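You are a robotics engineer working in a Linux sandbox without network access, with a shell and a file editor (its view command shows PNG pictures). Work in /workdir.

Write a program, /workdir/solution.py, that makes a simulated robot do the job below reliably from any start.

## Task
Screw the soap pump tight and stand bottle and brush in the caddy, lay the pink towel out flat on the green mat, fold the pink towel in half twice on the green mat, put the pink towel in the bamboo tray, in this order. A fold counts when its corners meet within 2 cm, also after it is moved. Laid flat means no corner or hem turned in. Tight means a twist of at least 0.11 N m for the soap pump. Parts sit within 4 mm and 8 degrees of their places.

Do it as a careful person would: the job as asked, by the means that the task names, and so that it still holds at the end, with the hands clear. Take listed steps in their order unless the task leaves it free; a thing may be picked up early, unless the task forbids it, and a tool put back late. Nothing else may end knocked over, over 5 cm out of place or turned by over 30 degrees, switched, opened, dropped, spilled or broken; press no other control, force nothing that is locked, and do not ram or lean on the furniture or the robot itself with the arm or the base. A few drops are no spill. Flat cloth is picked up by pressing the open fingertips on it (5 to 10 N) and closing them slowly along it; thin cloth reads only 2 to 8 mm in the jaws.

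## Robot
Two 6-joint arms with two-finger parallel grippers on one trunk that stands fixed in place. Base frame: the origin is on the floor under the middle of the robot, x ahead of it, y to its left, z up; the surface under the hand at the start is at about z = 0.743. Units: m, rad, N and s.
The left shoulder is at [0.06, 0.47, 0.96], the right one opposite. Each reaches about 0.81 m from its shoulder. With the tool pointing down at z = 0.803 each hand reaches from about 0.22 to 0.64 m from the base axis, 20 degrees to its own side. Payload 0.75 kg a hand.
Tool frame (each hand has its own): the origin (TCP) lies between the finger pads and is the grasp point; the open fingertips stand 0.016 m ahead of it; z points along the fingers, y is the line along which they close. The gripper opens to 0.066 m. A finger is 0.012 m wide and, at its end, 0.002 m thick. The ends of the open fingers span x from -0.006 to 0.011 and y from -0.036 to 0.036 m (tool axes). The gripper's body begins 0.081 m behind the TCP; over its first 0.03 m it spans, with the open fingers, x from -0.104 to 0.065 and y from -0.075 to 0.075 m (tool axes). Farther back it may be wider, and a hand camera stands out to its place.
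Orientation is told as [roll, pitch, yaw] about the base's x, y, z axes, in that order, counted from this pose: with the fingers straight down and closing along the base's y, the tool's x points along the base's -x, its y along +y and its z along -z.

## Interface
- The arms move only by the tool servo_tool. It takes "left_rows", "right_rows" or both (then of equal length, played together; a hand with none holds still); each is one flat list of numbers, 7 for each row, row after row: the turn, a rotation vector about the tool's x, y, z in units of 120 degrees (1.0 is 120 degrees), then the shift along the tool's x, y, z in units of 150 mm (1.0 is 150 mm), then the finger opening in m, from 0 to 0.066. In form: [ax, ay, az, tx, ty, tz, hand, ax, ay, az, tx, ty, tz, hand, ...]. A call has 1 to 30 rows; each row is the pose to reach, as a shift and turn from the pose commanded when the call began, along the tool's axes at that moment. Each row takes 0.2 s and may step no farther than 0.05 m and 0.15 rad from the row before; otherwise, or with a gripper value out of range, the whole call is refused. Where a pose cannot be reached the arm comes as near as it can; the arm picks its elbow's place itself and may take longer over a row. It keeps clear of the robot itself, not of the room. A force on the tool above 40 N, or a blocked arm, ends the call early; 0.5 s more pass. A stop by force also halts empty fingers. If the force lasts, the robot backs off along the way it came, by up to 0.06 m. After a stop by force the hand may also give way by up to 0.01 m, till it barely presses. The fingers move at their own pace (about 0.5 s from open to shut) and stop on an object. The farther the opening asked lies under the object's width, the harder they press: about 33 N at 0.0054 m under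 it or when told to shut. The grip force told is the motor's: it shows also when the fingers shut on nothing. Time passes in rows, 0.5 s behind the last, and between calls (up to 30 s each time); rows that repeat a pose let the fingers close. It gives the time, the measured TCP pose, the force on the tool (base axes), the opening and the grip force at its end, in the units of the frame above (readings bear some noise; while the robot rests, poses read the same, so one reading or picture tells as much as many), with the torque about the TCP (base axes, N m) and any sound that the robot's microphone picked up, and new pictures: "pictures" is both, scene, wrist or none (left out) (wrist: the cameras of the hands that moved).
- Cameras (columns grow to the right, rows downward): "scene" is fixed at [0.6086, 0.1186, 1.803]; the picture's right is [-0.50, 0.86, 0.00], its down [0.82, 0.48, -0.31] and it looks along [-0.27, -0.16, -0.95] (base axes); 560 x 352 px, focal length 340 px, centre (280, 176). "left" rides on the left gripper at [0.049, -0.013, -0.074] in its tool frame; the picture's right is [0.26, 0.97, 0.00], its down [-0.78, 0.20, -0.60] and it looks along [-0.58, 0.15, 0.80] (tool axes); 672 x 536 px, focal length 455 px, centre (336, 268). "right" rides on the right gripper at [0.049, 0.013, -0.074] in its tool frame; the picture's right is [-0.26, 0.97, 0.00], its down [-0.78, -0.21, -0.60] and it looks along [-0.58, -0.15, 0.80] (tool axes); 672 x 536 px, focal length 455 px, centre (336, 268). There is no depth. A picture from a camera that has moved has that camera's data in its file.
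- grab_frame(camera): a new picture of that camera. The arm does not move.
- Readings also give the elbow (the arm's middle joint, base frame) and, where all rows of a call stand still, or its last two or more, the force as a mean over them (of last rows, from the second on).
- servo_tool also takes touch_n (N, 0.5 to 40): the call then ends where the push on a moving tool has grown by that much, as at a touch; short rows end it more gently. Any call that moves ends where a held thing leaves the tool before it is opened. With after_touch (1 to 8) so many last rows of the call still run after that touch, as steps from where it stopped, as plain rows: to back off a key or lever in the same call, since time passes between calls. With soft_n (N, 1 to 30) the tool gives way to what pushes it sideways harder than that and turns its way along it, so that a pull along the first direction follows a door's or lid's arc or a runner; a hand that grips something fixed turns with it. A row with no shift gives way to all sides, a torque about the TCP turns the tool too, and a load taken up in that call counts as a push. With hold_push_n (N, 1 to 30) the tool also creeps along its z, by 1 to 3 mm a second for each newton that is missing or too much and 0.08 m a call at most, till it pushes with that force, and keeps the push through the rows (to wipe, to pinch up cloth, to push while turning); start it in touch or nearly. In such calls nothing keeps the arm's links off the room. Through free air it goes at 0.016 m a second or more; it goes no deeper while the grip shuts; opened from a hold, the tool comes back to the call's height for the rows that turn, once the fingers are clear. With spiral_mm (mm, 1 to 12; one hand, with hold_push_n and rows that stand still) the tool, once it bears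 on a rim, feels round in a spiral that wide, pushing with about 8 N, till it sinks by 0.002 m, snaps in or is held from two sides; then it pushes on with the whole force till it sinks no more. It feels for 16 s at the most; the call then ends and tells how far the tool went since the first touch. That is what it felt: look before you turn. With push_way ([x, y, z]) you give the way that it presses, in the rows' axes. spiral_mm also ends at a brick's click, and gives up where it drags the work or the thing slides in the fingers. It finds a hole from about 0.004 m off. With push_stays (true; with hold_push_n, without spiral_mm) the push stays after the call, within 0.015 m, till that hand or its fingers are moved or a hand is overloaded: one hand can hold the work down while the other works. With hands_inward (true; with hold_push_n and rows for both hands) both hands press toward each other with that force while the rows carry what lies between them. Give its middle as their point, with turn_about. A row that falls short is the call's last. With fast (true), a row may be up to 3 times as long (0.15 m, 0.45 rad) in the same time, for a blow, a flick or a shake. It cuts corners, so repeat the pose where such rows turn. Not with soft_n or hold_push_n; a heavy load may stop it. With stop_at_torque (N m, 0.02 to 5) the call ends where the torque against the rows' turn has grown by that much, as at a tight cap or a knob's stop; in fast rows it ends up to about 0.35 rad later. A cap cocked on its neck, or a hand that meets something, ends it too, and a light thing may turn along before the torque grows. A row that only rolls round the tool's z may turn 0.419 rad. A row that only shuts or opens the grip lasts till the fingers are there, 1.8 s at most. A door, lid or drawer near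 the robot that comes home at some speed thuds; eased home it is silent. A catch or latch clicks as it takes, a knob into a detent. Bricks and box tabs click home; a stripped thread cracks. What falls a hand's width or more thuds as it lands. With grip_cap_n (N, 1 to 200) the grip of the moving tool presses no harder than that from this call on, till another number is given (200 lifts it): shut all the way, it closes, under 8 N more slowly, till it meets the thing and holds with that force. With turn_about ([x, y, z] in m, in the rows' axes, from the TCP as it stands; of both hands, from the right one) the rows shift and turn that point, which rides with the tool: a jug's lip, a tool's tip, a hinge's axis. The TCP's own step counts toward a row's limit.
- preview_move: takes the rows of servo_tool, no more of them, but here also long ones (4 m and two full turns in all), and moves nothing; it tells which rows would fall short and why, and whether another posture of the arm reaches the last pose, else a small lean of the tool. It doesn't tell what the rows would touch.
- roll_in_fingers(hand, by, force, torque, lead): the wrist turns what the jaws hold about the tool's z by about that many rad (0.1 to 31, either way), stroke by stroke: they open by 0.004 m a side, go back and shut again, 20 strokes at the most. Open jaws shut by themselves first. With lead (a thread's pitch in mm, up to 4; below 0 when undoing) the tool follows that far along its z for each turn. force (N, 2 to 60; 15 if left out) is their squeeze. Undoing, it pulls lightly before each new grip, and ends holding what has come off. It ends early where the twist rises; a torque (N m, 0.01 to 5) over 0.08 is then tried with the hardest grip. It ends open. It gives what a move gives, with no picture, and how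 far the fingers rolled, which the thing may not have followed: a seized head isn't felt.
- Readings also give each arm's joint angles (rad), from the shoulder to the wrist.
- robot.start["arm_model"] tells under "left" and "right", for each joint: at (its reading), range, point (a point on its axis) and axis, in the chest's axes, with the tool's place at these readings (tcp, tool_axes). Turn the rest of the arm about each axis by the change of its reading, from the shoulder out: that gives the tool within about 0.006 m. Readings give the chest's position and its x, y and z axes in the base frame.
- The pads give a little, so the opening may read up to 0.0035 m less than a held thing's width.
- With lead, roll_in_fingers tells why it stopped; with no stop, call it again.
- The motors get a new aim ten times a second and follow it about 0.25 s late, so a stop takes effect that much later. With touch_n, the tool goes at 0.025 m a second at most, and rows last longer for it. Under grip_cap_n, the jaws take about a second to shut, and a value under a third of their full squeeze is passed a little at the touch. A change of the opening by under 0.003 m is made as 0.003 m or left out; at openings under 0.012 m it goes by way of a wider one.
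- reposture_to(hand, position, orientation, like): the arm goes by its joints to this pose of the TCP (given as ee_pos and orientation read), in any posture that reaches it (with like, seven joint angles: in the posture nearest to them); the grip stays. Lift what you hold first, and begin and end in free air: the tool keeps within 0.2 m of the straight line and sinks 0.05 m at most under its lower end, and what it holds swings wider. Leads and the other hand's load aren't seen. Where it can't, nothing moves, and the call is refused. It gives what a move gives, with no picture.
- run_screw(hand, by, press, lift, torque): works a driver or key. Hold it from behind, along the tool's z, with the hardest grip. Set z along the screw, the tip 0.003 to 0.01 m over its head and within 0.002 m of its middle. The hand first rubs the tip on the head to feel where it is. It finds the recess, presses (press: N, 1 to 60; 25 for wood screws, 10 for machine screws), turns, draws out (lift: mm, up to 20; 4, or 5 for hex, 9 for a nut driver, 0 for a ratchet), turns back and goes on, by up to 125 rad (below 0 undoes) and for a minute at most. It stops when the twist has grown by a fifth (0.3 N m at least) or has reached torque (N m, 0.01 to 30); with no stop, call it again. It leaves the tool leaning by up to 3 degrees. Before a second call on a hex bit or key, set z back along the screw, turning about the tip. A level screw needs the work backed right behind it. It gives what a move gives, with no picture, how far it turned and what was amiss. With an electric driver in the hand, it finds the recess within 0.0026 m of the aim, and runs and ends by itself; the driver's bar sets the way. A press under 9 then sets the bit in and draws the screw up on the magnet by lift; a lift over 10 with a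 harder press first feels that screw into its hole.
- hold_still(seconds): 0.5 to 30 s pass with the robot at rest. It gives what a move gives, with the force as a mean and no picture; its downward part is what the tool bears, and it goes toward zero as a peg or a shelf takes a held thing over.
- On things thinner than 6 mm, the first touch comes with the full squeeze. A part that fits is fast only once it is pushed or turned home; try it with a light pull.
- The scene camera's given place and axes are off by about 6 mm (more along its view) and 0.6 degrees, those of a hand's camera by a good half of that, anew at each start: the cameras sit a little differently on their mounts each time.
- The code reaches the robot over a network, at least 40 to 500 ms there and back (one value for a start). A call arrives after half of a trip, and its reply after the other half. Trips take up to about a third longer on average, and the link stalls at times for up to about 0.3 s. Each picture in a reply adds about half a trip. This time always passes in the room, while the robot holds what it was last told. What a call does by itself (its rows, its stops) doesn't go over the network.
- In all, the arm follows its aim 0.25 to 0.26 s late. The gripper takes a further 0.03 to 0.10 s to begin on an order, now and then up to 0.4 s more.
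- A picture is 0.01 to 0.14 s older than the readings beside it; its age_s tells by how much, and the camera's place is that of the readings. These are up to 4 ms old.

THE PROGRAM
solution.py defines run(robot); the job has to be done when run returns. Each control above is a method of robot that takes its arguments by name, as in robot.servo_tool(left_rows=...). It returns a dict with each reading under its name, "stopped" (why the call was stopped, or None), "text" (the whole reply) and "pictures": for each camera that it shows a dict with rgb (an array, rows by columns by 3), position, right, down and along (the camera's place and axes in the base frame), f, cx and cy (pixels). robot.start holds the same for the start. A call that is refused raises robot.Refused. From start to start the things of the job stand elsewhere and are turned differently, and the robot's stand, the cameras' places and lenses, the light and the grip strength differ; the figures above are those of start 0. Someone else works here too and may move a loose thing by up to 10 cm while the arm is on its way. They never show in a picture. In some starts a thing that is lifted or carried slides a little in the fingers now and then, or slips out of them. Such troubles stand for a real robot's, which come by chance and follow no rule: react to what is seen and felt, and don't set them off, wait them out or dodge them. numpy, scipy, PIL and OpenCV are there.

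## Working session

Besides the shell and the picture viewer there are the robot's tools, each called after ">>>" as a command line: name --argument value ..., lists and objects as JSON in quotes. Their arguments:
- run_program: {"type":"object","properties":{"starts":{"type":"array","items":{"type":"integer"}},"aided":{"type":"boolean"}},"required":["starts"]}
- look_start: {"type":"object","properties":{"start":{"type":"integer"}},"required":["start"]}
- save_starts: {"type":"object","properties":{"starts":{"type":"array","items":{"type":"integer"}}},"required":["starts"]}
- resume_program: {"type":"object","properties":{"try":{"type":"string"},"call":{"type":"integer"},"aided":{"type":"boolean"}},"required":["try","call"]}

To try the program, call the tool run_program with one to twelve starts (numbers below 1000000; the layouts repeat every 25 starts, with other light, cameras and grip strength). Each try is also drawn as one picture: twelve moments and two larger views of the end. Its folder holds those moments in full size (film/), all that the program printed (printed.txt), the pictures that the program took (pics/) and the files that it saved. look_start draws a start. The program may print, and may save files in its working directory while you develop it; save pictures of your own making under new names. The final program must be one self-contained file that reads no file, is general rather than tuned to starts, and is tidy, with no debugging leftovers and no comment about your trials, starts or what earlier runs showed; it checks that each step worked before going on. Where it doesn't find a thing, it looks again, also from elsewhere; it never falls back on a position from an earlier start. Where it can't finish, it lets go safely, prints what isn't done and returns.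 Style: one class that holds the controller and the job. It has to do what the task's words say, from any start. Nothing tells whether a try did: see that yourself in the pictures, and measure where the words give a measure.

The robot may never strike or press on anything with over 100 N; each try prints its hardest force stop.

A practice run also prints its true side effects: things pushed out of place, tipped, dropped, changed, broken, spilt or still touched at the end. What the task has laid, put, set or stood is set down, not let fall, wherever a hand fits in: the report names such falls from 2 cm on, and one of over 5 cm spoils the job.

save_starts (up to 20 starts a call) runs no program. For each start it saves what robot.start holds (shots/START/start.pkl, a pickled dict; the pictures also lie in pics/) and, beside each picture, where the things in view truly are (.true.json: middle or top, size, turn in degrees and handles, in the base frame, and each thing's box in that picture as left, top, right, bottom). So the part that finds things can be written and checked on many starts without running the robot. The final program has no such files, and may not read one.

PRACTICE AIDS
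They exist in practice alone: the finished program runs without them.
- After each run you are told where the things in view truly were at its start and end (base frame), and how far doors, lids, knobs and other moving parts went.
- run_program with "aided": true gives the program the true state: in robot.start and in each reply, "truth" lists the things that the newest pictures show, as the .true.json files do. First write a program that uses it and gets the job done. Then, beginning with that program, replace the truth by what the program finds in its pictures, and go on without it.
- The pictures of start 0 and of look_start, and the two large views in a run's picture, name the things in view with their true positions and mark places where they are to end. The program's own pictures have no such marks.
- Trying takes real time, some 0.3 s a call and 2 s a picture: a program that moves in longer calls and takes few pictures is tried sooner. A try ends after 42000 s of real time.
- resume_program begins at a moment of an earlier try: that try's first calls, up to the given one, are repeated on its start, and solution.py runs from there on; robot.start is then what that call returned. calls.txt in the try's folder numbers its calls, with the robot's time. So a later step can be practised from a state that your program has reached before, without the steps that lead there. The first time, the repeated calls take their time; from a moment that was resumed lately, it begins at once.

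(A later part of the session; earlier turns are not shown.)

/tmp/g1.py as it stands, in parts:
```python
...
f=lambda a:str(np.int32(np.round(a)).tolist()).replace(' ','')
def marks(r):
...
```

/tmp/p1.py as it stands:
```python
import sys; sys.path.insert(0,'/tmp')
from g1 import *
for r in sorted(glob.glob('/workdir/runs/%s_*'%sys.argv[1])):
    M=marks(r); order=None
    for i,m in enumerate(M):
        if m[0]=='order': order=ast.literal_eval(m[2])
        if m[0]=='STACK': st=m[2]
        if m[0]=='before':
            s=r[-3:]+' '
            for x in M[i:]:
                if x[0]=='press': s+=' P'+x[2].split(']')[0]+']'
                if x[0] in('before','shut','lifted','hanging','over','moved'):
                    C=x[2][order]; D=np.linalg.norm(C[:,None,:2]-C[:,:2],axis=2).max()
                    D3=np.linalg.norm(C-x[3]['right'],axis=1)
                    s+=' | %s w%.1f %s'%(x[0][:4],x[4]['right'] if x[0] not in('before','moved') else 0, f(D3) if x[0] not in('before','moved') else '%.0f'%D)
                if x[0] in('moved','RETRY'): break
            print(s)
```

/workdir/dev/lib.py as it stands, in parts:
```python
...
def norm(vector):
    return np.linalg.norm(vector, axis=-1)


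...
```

```bash
cd /workdir/dev; cat exp/all1.py | head -40; python3 /tmp/p1.py 027 | cut -c1-250; python3 /tmp/p1.py 029 | cut -c1-250; ls -d /tmp/src_*; grep -n "def move_stack" -B2 -A42 /tmp/src_025/p_towel.py | cut -c1-170
```

```text
def run(robot):
    j=Dev(robot); j.cap=7000
    j.how=[(0.,200),(-.28,200),(0.,10),(-.28,10)][j.variant%4]; j.say('STACK',j.how)
    try: j.work()
    except TimeUp: j.say('TIMEUP')
213  | befo w0.0 15 P[2.4] | shut w8.2 [21,25,39,40] | lift w8.2 [22,25,39,39] | hang w7.6 [22,24,35,40] | over w6.7 [17,23,32,41] | move w0.0 4
215  | befo w0.0 17 P[2.2] | shut w7.7 [12,20,22,36] | lift w7.7 [11,20,22,36] | hang w7.4 [10,16,20,35] | over w5.6 [11,18,23,44] | move w0.0 24
216  | befo w0.0 23 P[2.] | shut w7.0 [19,11,13,38] | lift w7.0 [19,11,13,39] | hang w7.0 [18,10,13,228] | over w5.2 [18,62,288,218] | move w0.0 297
216  | befo w0.0 12 P[4.6] | shut w8.0 [15,20,27,29] | lift w8.0 [15,19,27,29] | hang w7.6 [13,18,25,27] | over w7.0 [13,14,17,27] | move w0.0 17
217  | befo w0.0 6 P[1.5] | shut w37.0 [23,21,26,33] | lift w8.6 [23,23,32,39] | hang w7.9 [24,22,34,40] | over w4.3 [20,21,39,46] | move w0.0 18
218  | befo w0.0 19 P[0.9] | shut w9.0 [14,13,25,39] | lift w7.3 [13,13,25,39] | hang w7.0 [13,13,25,42] | over w6.7 [18,14,26,43] | move w0.0 18
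220  | befo w0.0 13 P[0.] | shut w8.8 [30,35,36,40] | lift w8.8 [29,34,36,39] | hang w8.8 [28,35,37,40] | over w8.0 [27,34,30,40] | move w0.0 20
221  | befo w0.0 15 P[-0.2] | shut w7.1 [8,17,23,33] | lift w7.1 [7,17,24,33] | hang w7.0 [6,16,23,35] | over w6.3 [176,12,17,34] | move w0.0 187
222  | befo w0.0 8 P[1.9] | shut w10.2 [19,11,29,28] | lift w9.9 [18,12,30,27] | hang w9.9 [18,13,30,28] | over w8.8 [20,15,29,31] | move w0.0 12
223  | befo w0.0 16 P[3.] | shut w6.2 [20,19,24,28] | lift w6.2 [19,20,23,27] | hang w6.2 [18,20,24,29] | over w5.0 [10,19,29,37] | move w0.0 12
401  | befo w0.0 13 P[1.3] | shut w13.4 [25,15,28,32] | lift w11.8 [24,14,29,34] | hang w11.4 [30,24,320,324] | over w4.7 [27,240,422,396] | move w0.0 438
402  | befo w0.0 13 P[3.2] | shut w7.0 [20,29,31,37] | lift w7.0 [19,29,31,39] | hang w6.3 [19,31,32,42] | over w4.8 [13,28,27,51] | move w0.0 22
402  | befo w0.0 15 P[2.4] | shut w8.5 [22,17,28,33] | lift w8.5 [21,17,28,34] | hang w7.0 [20,18,27,34] | over w5.6 [13,14,21,35] | move w0.0 15
405  | befo w0.0 14 P[2.4] | shut w9.8 [16,20,43,40] | lift w9.6 [15,21,47,43] | hang w9.0 [17,20,227,220] | over w4.0 [20,156,379,356] | move w0.0 363
407  | befo w0.0 13 P[3.] | shut w7.0 [14,19,28,44] | lift w7.0 [13,19,29,45] | hang w6.6 [12,19,28,46] | over w5.9 [16,25,32,55] | move w0.0 22
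408  | befo w0.0 15 P[0.4] | shut w6.6 [14,20,29,30] | lift w6.4 [14,20,29,32] | hang w6.2 [13,19,29,35] | over w4.6 [14,19,30,193] | move w0.0 204
411  | befo w0.0 10 P[2.8] | shut w12.5 [22,24,37,35] | lift w12.2 [22,25,37,35] | hang w11.5 [20,24,36,35] | over w9.8 [25,29,38,42] | move w0.0 10
/tmp/src_023
/tmp/src_024
/tmp/src_025
/tmp/src_026
/tmp/src_027
/tmp/src_028
/tmp/src_029
414-        return self.measure_fold({"right": corner}, {"right": ways}, 4)["right"][0]
415-
416:    def move_stack(self, sheet, middle, way):
417-        """Takes the folded towel by its four corners, and lays it round a point with its open end facing one way."""
418-        ways, corner = -sheet.axes.T[[1, 0]], sheet.corners[-1, -1]
419-        corner = self.measure_fold({"right": corner}, {"right": ways}, 4)["right"][0]
420-        kind, depth, firm, lean = self.how
421-        if kind == "squeeze":
422-            point = at_height(corner - depth * unit(ways.sum(0)), MAT_Z)
423-            axes = self.pinch_axes("right", point, heading(ways[0] - ways[1]), margin=0.008)
424-            grip = SimpleNamespace(middles=np.array([point, point]), axes=axes, span=OPEN, lift=0.025 * (UP - 0.3 * unit(ways.sum(0))), firm=firm)
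425-        else:
426-            grip = self.edge_grip("right", corner - np.array([0.003, depth]) @ ways, ways[0], OPEN, lean, 0.016, firm=firm)
427-        self.say("corner", mm(corner), mm(grip.middles[-1])); self.mark("before")
428-        self.come_over({"right": grip})
429-        if not self.pinch({"right": grip}):
430-            raise Failure("the towel could not be picked up")
431-        self.look("right")
432-        here, swing = at_height(grip.middles[-1], MAT_Z), about_z(heading(way) - heading(ways[0]))
433-        pull, drop = unit(here - sheet.middle), 0.135 + norm(here - sheet.middle)
434-        pitch = turn(0.45 * (kind == "squeeze") * np.cross(pull, UP)) @ grip.axes
435-        backs = (0.04, 0.06) if kind == "squeeze" else (0.12, 0.18)
436-        self.carry_cloth({"right": [here - back * pull + rise * UP for back, rise in zip(backs, (0.14, drop + 0.04))]},
437-                         {"right": [pitch] * 2}, 0.025)
438-        self.mark("hanging"); self.look("right")
439-        end, pull = middle + swing @ (grip.middles[-1] - sheet.middle), swing @ pull
440-        self.carry_cloth({"right": [at_height(end, middle[2]) - back * pull + up * UP for back, up in
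441-                                    ((drop, drop + 0.04), (drop - 0.005, drop - 0.005), (0.1, 0.105), (0.03, 0.035))] + [end + 0.006 * UP]},
442-                         {"right": [swing @ pitch] * 3 + [swing @ grip.axes] * 2}, 0.025)
443-        self.mark("over")
444-        if kind == "squeeze":
445-            self.slide_fingers({"right": [end + 0.004 * UP] * 5}, 0.058)
446-        else:
447-            self.release_cloth({"right": way}, self.width("right") + 0.03, 0.025)
448-        self.mark("opened"); self.look("right")
449-        self.rise("right")
450-
451-    def stow(self, sheet):
452-        if not (self.notice(self.look("scene"), TRAY)
453-                or self.notice(self.watch("right", self.on_mat(0, -0.39), 0.45, 0.1, 0.0), TRAY)):
454-            raise Failure("the tray was not found")
455-        floor, frame = self.things[TRAY.name]
456-        way = frame[:, 0] * np.sign(frame[0, 0])
457-        self.move_stack(sheet, floor + 0.006 * UP - 0.006 * way, way)
```

```bash
cd /workdir/dev; cat > /tmp/s1.py <<'E'
import sys; sys.path.insert(0,'/tmp')
from g1 import *
for run in sys.argv[1:]:
  for r in sorted(glob.glob('/workdir/runs/%s_*'%run)):
    M=marks(r); order=None
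    for i,m in enumerate(M):
        if m[0]=='order': order=ast.literal_eval(m[2])
        if m[0]=='FOLD2' and order:
            k=max(j for j in range(i) if M[j][0]=='FOLD1'); S={}
            for x in M[k:i]:
                if x[0] in('shut','lifted','apex','check','base','press') and x[0] not in S: S[x[0]]=x
            chk=[x for x in M[:k] if x[0]=='check']
            if not chk or 'apex' not in S or 'check' not in S: continue
            C0=chk[-1][2][order]; C=S['check'][2][order]; rel=lambda n:S[n][2][order][[2,3]]-S[n][3]['left']
            D=np.linalg.norm(C[:,None,:2]-C[:,:2],axis=2).max()
            print(r[-12:-9],r[-3:],'%3.0f'%D,'f1 L',f((C0[2]-C0[3])),'R',f(C0[1]-C0[0]),'| bef',f((C0[[2,3]]-S['shut'][3]['left'])[:,:2]),'shut w%.0f z%.0f'%(S['shut'][4]['left'],S['shut'][3]['left'][2]-743),f(rel('shut')),'apex w%.1f'%S['apex'][4]['left'],f(rel('apex')),'| end',f((C-C[0])[1:,:2]))
E
python3 /tmp/s1.py 025 027 029 | cut -c1-230; diff <(grep -n "def fold_long" -A62 /tmp/src_025/p_towel.py | cut -d- -f2- | cut -c1-170) /dev/null | cut -c3-
```

```text
025 100  11 f1 L [-4,-12,9] R [3,6,21] | bef [[-51,37],[-47,49]] shut w8 z9 [[-46,17,28],[-34,34,11]] apex w6.7 [[-49,-6,28],[-39,26,10]] | end [[-1,4],[0,7],[4,10]]
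025 101   9 f1 L [-4,-25,19] R [2,-1,7] | bef [[-51,21],[-47,46]] shut w7 z6 [[-47,16,24],[-35,33,2]] apex w6.5 [[-49,-7,24],[-36,27,3]] | end [[2,-1],[6,-2],[9,1]]
025 101  16 f1 L [-5,-18,20] R [-1,3,21] | bef [[-54,23],[-49,41]] shut w7 z6 [[-46,20,25],[-25,29,-3]] apex w6.8 [[-44,-29,26],[-32,17,-4]] | end [[-4,3],[3,3],[12,2]]
025 102   8 f1 L [-2,-10,11] R [8,-6,13] | bef [[-53,35],[-51,45]] shut w7 z7 [[-48,17,29],[-44,16,1]] apex w6.4 [[-45,-36,24],[-47,-5,9]] | end [[5,-6],[3,-7],[6,0]]
025 103  21 f1 L [-7,-9,8] R [-1,-6,6] | bef [[-55,34],[-48,43]] shut w8 z5 [[-44,13,26],[-29,22,13]] apex w7.8 [[-44,9,23],[-38,4,4]] | end [[-1,-5],[2,3],[13,11]]
025 104  17 f1 L [-5,-19,19] R [-3,-2,5] | bef [[-54,36],[-49,55]] shut w6 z9 [[-49,20,25],[-27,31,-5]] apex w6.2 [[-38,-16,38],[-35,21,13]] | end [[-1,-2],[5,-13],[15,-8]]
025 105  12 f1 L [-8,-13,11] R [-2,5,17] | bef [[-46,34],[-38,47]] shut w8 z7 [[-38,9,33],[-24,29,1]] apex w7.2 [[-41,-6,29],[-27,22,2]] | end [[-2,5],[2,2],[7,10]]
025 119  11 f1 L [1,-12,11] R [3,-3,16] | bef [[-49,36],[-50,48]] shut w7 z6 [[-47,14,30],[-37,38,-2]] apex w7.0 [[-49,-6,30],[-34,39,7]] | end [[1,-3],[8,-8],[5,-1]]
025 120  11 f1 L [0,-15,20] R [5,6,18] | bef [[-55,28],[-55,43]] shut w8 z8 [[-50,17,27],[-37,30,-5]] apex w7.0 [[-55,-4,25],[-37,26,-8]] | end [[3,6],[0,-5],[3,3]]
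025 121  16 f1 L [-5,-10,3] R [0,3,7] | bef [[-58,40],[-54,50]] shut w9 z10 [[-42,27,16],[-26,32,1]] apex w8.3 [[-49,16,13],[-41,22,2]] | end [[-4,3],[5,-10],[9,2]]
025 121  14 f1 L [3,-5,16] R [10,-5,14] | bef [[-55,42],[-58,48]] shut w8 z7 [[-45,24,27],[-38,34,9]] apex w8.0 [[-51,11,20],[-47,23,10]] | end [[10,-1],[5,-7],[2,7]]
025 122  15 f1 L [-10,-17,14] R [0,1,15] | bef [[-52,27],[-42,44]] shut w6 z8 [[-46,2,31],[-25,25,-4]] apex w6.3 [[-48,-18,29],[-26,24,1]] | end [[-2,1],[4,-4],[13,2]]
025 123  13 f1 L [2,-9,18] R [10,-4,18] | bef [[-56,36],[-58,45]] shut w8 z8 [[-51,22,25],[-35,35,-5]] apex w6.6 [[-55,-2,26],[-39,29,-1]] | end [[6,-4],[7,-11],[6,-2]]
025 124  10 f1 L [1,-21,15] R [9,2,11] | bef [[-54,27],[-54,48]] shut w8 z7 [[-44,17,25],[-42,25,4]] apex w7.4 [[-52,-13,25],[-48,8,4]] | end [[8,3],[8,-2],[10,2]]
025 124  25 f1 L [3,-13,22] R [13,-4,14] | bef [[-56,38],[-59,51]] shut w8 z8 [[-50,32,21],[-38,42,-5]] apex w7.0 [[-62,1,22],[-34,39,-10]] | end [[10,-4],[-7,8],[-9,12]]
027 213  15 f1 L [-5,-18,19] R [11,-4,20] | bef [[-55,29],[-50,47]] shut w7 z6 [[-50,16,26],[-25,30,-4]] apex w6.5 [[-50,-18,24],[-36,21,-3]] | end [[9,-4],[6,-3],[15,0]]
027 215  17 f1 L [-5,-6,10] R [-1,-6,16] | bef [[-52,42],[-47,48]] shut w11 z6 [[-37,20,34],[-26,32,12]] apex w10.5 [[-41,14,24],[-35,23,10]] | end [[-3,-4],[5,-16],[5,-3]]
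027 215  28 f1 L [-15,-16,16] R [-10,11,16] | bef [[-51,29],[-36,45]] shut w8 z7 [[-42,8,32],[-23,24,3]] apex w7.4 [[-41,4,31],[-27,16,10]] | end [[-11,12],[5,1],[17,9]]
027 216  23 f1 L [17,-3,17] R [12,-1,23] | bef [[-44,42],[-62,45]] shut w7 z12 [[-42,7,31],[-36,33,-9]] apex w7.2 [[-42,1,30],[-40,29,-9]] | end [[7,-1],[15,-7],[-1,9]]
027 216  12 f1 L [0,-10,20] R [-2,-5,15] | bef [[-54,35],[-54,45]] shut w7 z10 [[-50,24,20],[-34,34,-7]] apex w6.8 [[-59,8,15],[-28,32,-17]] | end [[-4,-5],[-6,-10],[-4,0]]
027 217   6 f1 L [3,-8,19] R [5,4,20] | bef [[-59,36],[-62,44]] shut w7 z7 [[-53,23,25],[-42,35,-4]] apex w6.6 [[-59,-5,28],[-48,27,-3]] | end [[1,4],[3,0],[3,5]]
027 218  19 f1 L [-16,-11,13] R [8,-5,14] | bef [[-51,36],[-35,47]] shut w8 z6 [[-45,25,23],[-23,26,-3]] apex w7.3 [[-42,-20,31],[-25,20,1]] | end [[9,-3],[4,-7],[18,-5]]
027 220  25 f1 L [-21,-17,13] R [11,-5,19] | bef [[-60,31],[-40,48]] shut w7 z8 [[-50,16,26],[-28,12,-5]] apex w6.4 [[-52,-26,26],[-30,7,-3]] | end [[8,-6],[4,1],[25,5]]
027 220  13 f1 L [-2,-9,18] R [-1,5,6] | bef [[-54,40],[-52,49]] shut w7 z11 [[-50,17,26],[-36,32,-7]] apex w6.4 [[-59,6,13],[-36,26,-18]] | end [[-2,2],[-1,2],[5,12]]
027 221  15 f1 L [1,-3,14] R [-9,3,15] | bef [[-58,46],[-59,49]] shut w8 z11 [[-41,32,11],[-34,35,-3]] apex w7.7 [[-50,16,7],[-49,17,-6]] | end [[-11,2],[-6,-7],[-9,8]]
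027 222  22 f1 L [-1,-7,13] R [-6,7,5] | bef [[-52,41],[-50,48]] shut w8 z9 [[-40,27,15],[-36,26,6]] apex w7.7 [[-45,16,18],[-44,12,-1]] | end [[-8,7],[0,-13],[-2,8]]
027 222   8 f1 L [2,-6,17] R [0,7,14] | bef [[-49,38],[-51,44]] shut w7 z8 [[-42,28,23],[-33,37,-5]] apex w6.2 [[-44,-3,31],[-29,32,-12]] | end [[-1,8],[1,3],[-1,8]]
027 223  16 f1 L [0,-7,4] R [2,0,19] | bef [[-57,35],[-57,42]] shut w9 z8 [[-44,24,14],[-40,31,6]] apex w7.4 [[-47,14,6],[-47,18,-4]] | end [[-1,1],[7,-13],[4,2]]
027 224  22 f1 L [-7,-12,13] R [4,-13,6] | bef [[-59,40],[-52,52]] shut w8 z9 [[-51,32,21],[-25,34,1]] apex w7.2 [[-63,2,14],[-35,26,-1]] | end [[2,-4],[-5,-21],[13,-9]]
029 401  13 f1 L [9,-4,21] R [0,11,16] | bef [[-45,41],[-54,45]] shut w8 z10 [[-40,22,30],[-33,38,-6]] apex w7.4 [[-41,16,24],[-35,32,-4]] | end [[-3,13],[3,1],[-2,12]]
029 401  24 f1 L [8,-2,12] R [-2,4,15] | bef [[-49,48],[-57,50]] shut w7 z10 [[-37,25,12],[-38,30,4]] apex w7.2 [[-41,14,14],[-44,20,7]] | end [[-3,5],[10,-15],[2,5]]
029 402  13 f1 L [-3,-5,14] R [-10,4,5] | bef [[-56,45],[-53,50]] shut w8 z11 [[-46,27,19],[-33,32,3]] apex w7.8 [[-50,17,16],[-43,20,-1]] | end [[-11,4],[-6,-5],[-3,8]]
029 402  15 f1 L [6,-3,19] R [1,2,15] | bef [[-54,40],[-60,43]] shut w8 z9 [[-43,19,32],[-39,35,-6]] apex w6.7 [[-43,-8,35],[-36,29,-9]] | end [[0,4],[2,-6],[-5,7]]
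029 404  21 f1 L [8,-5,16] R [2,0,19] | bef [[-47,48],[-55,53]] shut w9 z9 [[-39,27,15],[-39,35,9]] apex w8.3 [[-41,20,16],[-45,27,1]] | end [[-2,-1],[4,-12],[-5,7]]
029 405  38 f1 L [10,-1,13] R [0,1,14] | bef [[-37,51],[-47,52]] shut w6 z8 [[-23,20,21],[-25,25,13]] apex w4.5 [[-28,10,17],[-24,24,7]] | end [[0,6],[20,-7],[14,31]]
029 405  14 f1 L [2,-4,13] R [3,0,15] | bef [[-45,46],[-47,50]] shut w9 z9 [[-36,16,33],[-28,38,-4]] apex w8.6 [[-37,10,27],[-33,31,4]] | end [[1,0],[9,-10],[3,3]]
029 406  38 f1 L [-6,-3,7] R [-11,1,12] | bef [[-55,48],[-49,51]] shut w8 z7 [[-46,1,35],[-42,4,21]] apex w7.6 [[-46,-11,31],[-43,-3,16]] | end [[-11,7],[1,-11],[-9,26]]
029 406  20 f1 L [1,-1,11] R [4,3,6] | bef [[-57,51],[-58,52]] shut w8 z10 [[-43,29,10],[-43,30,-2]] apex w7.8 [[-49,20,9],[-50,20,2]] | end [[4,2],[6,-13],[3,7]]
029 407  13 f1 L [-5,-9,12] R [-9,8,1] | bef [[-52,39],[-47,48]] shut w6 z7 [[-44,17,28],[-29,31,-3]] apex w5.9 [[-47,-4,29],[-31,28,0]] | end [[-11,7],[-2,3],[1,12]]
029 407  21 f1 L [7,-1,18] R [-3,6,19] | bef [[-45,47],[-52,48]] shut w8 z10 [[-35,24,18],[-37,31,6]] apex w7.8 [[-37,15,24],[-43,20,4]] | end [[-6,4],[8,-10],[0,9]]
029 408  15 f1 L [-3,-3,13] R [-4,12,21] | bef [[-51,42],[-48,45]] shut w8 z7 [[-44,20,29],[-29,33,-2]] apex w7.0 [[-49,4,26],[-30,30,-1]] | end [[-8,9],[2,0],[1,15]]
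029 411  28 f1 L [11,2,8] R [-6,9,19] | bef [[-39,49],[-50,47]] shut w7 z8 [[-33,24,4],[-42,28,0]] apex w7.0 [[-38,14,6],[-47,16,0]] | end [[-7,14],[9,-9],[-6,12]]
029 411  10 f1 L [7,-6,21] R [7,5,21] | bef [[-48,40],[-55,46]] shut w10 z8 [[-43,21,30],[-32,38,-4]] apex w8.6 [[-51,5,23],[-33,34,4]] | end [[0,5],[-1,2],[-2,10]]
63d0
372:    def fold_long(self, sheet):
        """Carries the far corners over onto the near ones. Returns the near edge's corners."""
        first = self.lift_edge({hand: sheet.corners[1, SIDE[hand]] for hand in HANDS}, 1)
        along, middle = unit(sheet.corners[-1, 1] - sheet.corners[-1, -1]), (sheet.corners[-1, 1] + sheet.corners[-1, -1]) / 2
        across, paths = np.cross(along, UP), {}
        for hand in HANDS:
            start = self.fingertip(hand)
            end = middle + (SIDE[hand] * (0.214 - INSET) - 0.006) * along + (0.053 if self.laid_by > 0 else 0.043) * across
            paths[hand] = [at_height(start + share * (end - start), MAT_Z + height)
                           for share, height in ((0.3, 0.085), (0.55, 0.095), (0.8, 0.06), (0.95, 0.028), (1, 0.018))]
        swing = about_z(heading(along) - heading(first))
        self.carry_cloth(paths, {hand: [swing @ self.unleaned(hand)] * 5 for hand in HANDS}, 0.02)
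        self.mark("rough")
        self.release_cloth(dict.fromkeys(HANDS, -across), 0.05)
        found = self.measure_fold({hand: middle + SIDE[hand] * TOWEL[1] / 2 * along + 0.005 * across for hand in HANDS},
                                  {hand: np.array([-across, SIDE[hand] * along]) for hand in HANDS}, 2)
        return {hand: corner for hand, (corner, _) in found.items()}

    def fold_across(self, corners):
        """Carries the left end of the doubled towel over onto its right end."""
        along = unit(corners["left"] - corners["right"])
        across = np.cross(along, UP)
        inset, roll, height, stroke, low = self.option("fold2", (0.055, 0.17, 0.0115, 0.027, 0.028))
        grips = {"left": self.edge_grip("left", corners["left"] + inset * across - 0.002 * along, along, 0.058, roll, height)}
        self.park("right")
        self.come_over(grips)
        if not self.pinch(grips):
            raise Failure("the towel could not be picked up")
        axes = self.unleaned("left")
        apex = np.array([self.fingertip("left")[0], 0.235, MAT_Z + 0.22])
        self.carry_cloth({"left": [at_height(self.fingertip("left"), MAT_Z + 0.14), apex, apex - 0.06 * along - 0.02 * UP]},
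                         {"left": [axes] * 3}, 0.025)
        base = sheet_of(cloth_map([self.look("scene")], MAT_Z + LAYER)[0] & (GRID[..., 1] < 0.06))
        ways, axes = -base.axes.T[[1, 0]], about_z(heading(base.axes[:, 1]) - heading(along)) @ axes
        corner = base.corners[-1, -1] + 0.003 * ways.sum(0)
        self.say("base", mm(corner), mm(base.size)); self.mark("apex")
        end = at_height(corner - np.array([0.046, inset + 0.003]) @ ways, MAT_Z + low)
        self.carry_cloth({"left": [end - 0.03 * ways[0] + 0.025 * UP, end, end]}, {"left": [axes] * 3}, 0.02)
        self.follow({"left": [self.arm["left"].goal]})
        self.mark("rough")
        self.release_cloth({"left": ways[0]}, self.width("left") + 0.03, stroke)
        self.park("left")
        return self.measure_fold({"right": corner}, {"right": ways}, 4)["right"][0]

    def move_stack(self, sheet, middle, way):
        """Takes the folded towel by its four corners, and lays it round a point with its open end facing one way."""
        ways, corner = -sheet.axes.T[[1, 0]], sheet.corners[-1, -1]
        corner = self.measure_fold({"right": corner}, {"right": ways}, 4)["right"][0]
        kind, depth, firm, lean = self.how
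        if kind == "squeeze":
            point = at_height(corner - depth * unit(ways.sum(0)), MAT_Z)
            axes = self.pinch_axes("right", point, heading(ways[0] - ways[1]), margin=0.008)
            grip = SimpleNamespace(middles=np.array([point, point]), axes=axes, span=OPEN, lift=0.025 * (UP - 0.3 * unit(ways.sum(0))), firm=firm)
        else:
            grip = self.edge_grip("right", corner - np.array([0.003, depth]) @ ways, ways[0], OPEN, lean, 0.016, firm=firm)
        self.say("corner", mm(corner), mm(grip.middles[-1])); self.mark("before")
        self.come_over({"right": grip})
        if not self.pinch({"right": grip}):
            raise Failure("the towel could not be picked up")
        self.look("right")
        here, swing = at_height(grip.middles[-1], MAT_Z), about_z(heading(way) - heading(ways[0]))
        pull, drop = unit(here - sheet.middle), 0.135 + norm(here - sheet.middle)
        pitch = turn(0.45 * (kind == "squeeze") * np.cross(pull, UP)) @ grip.axes
```

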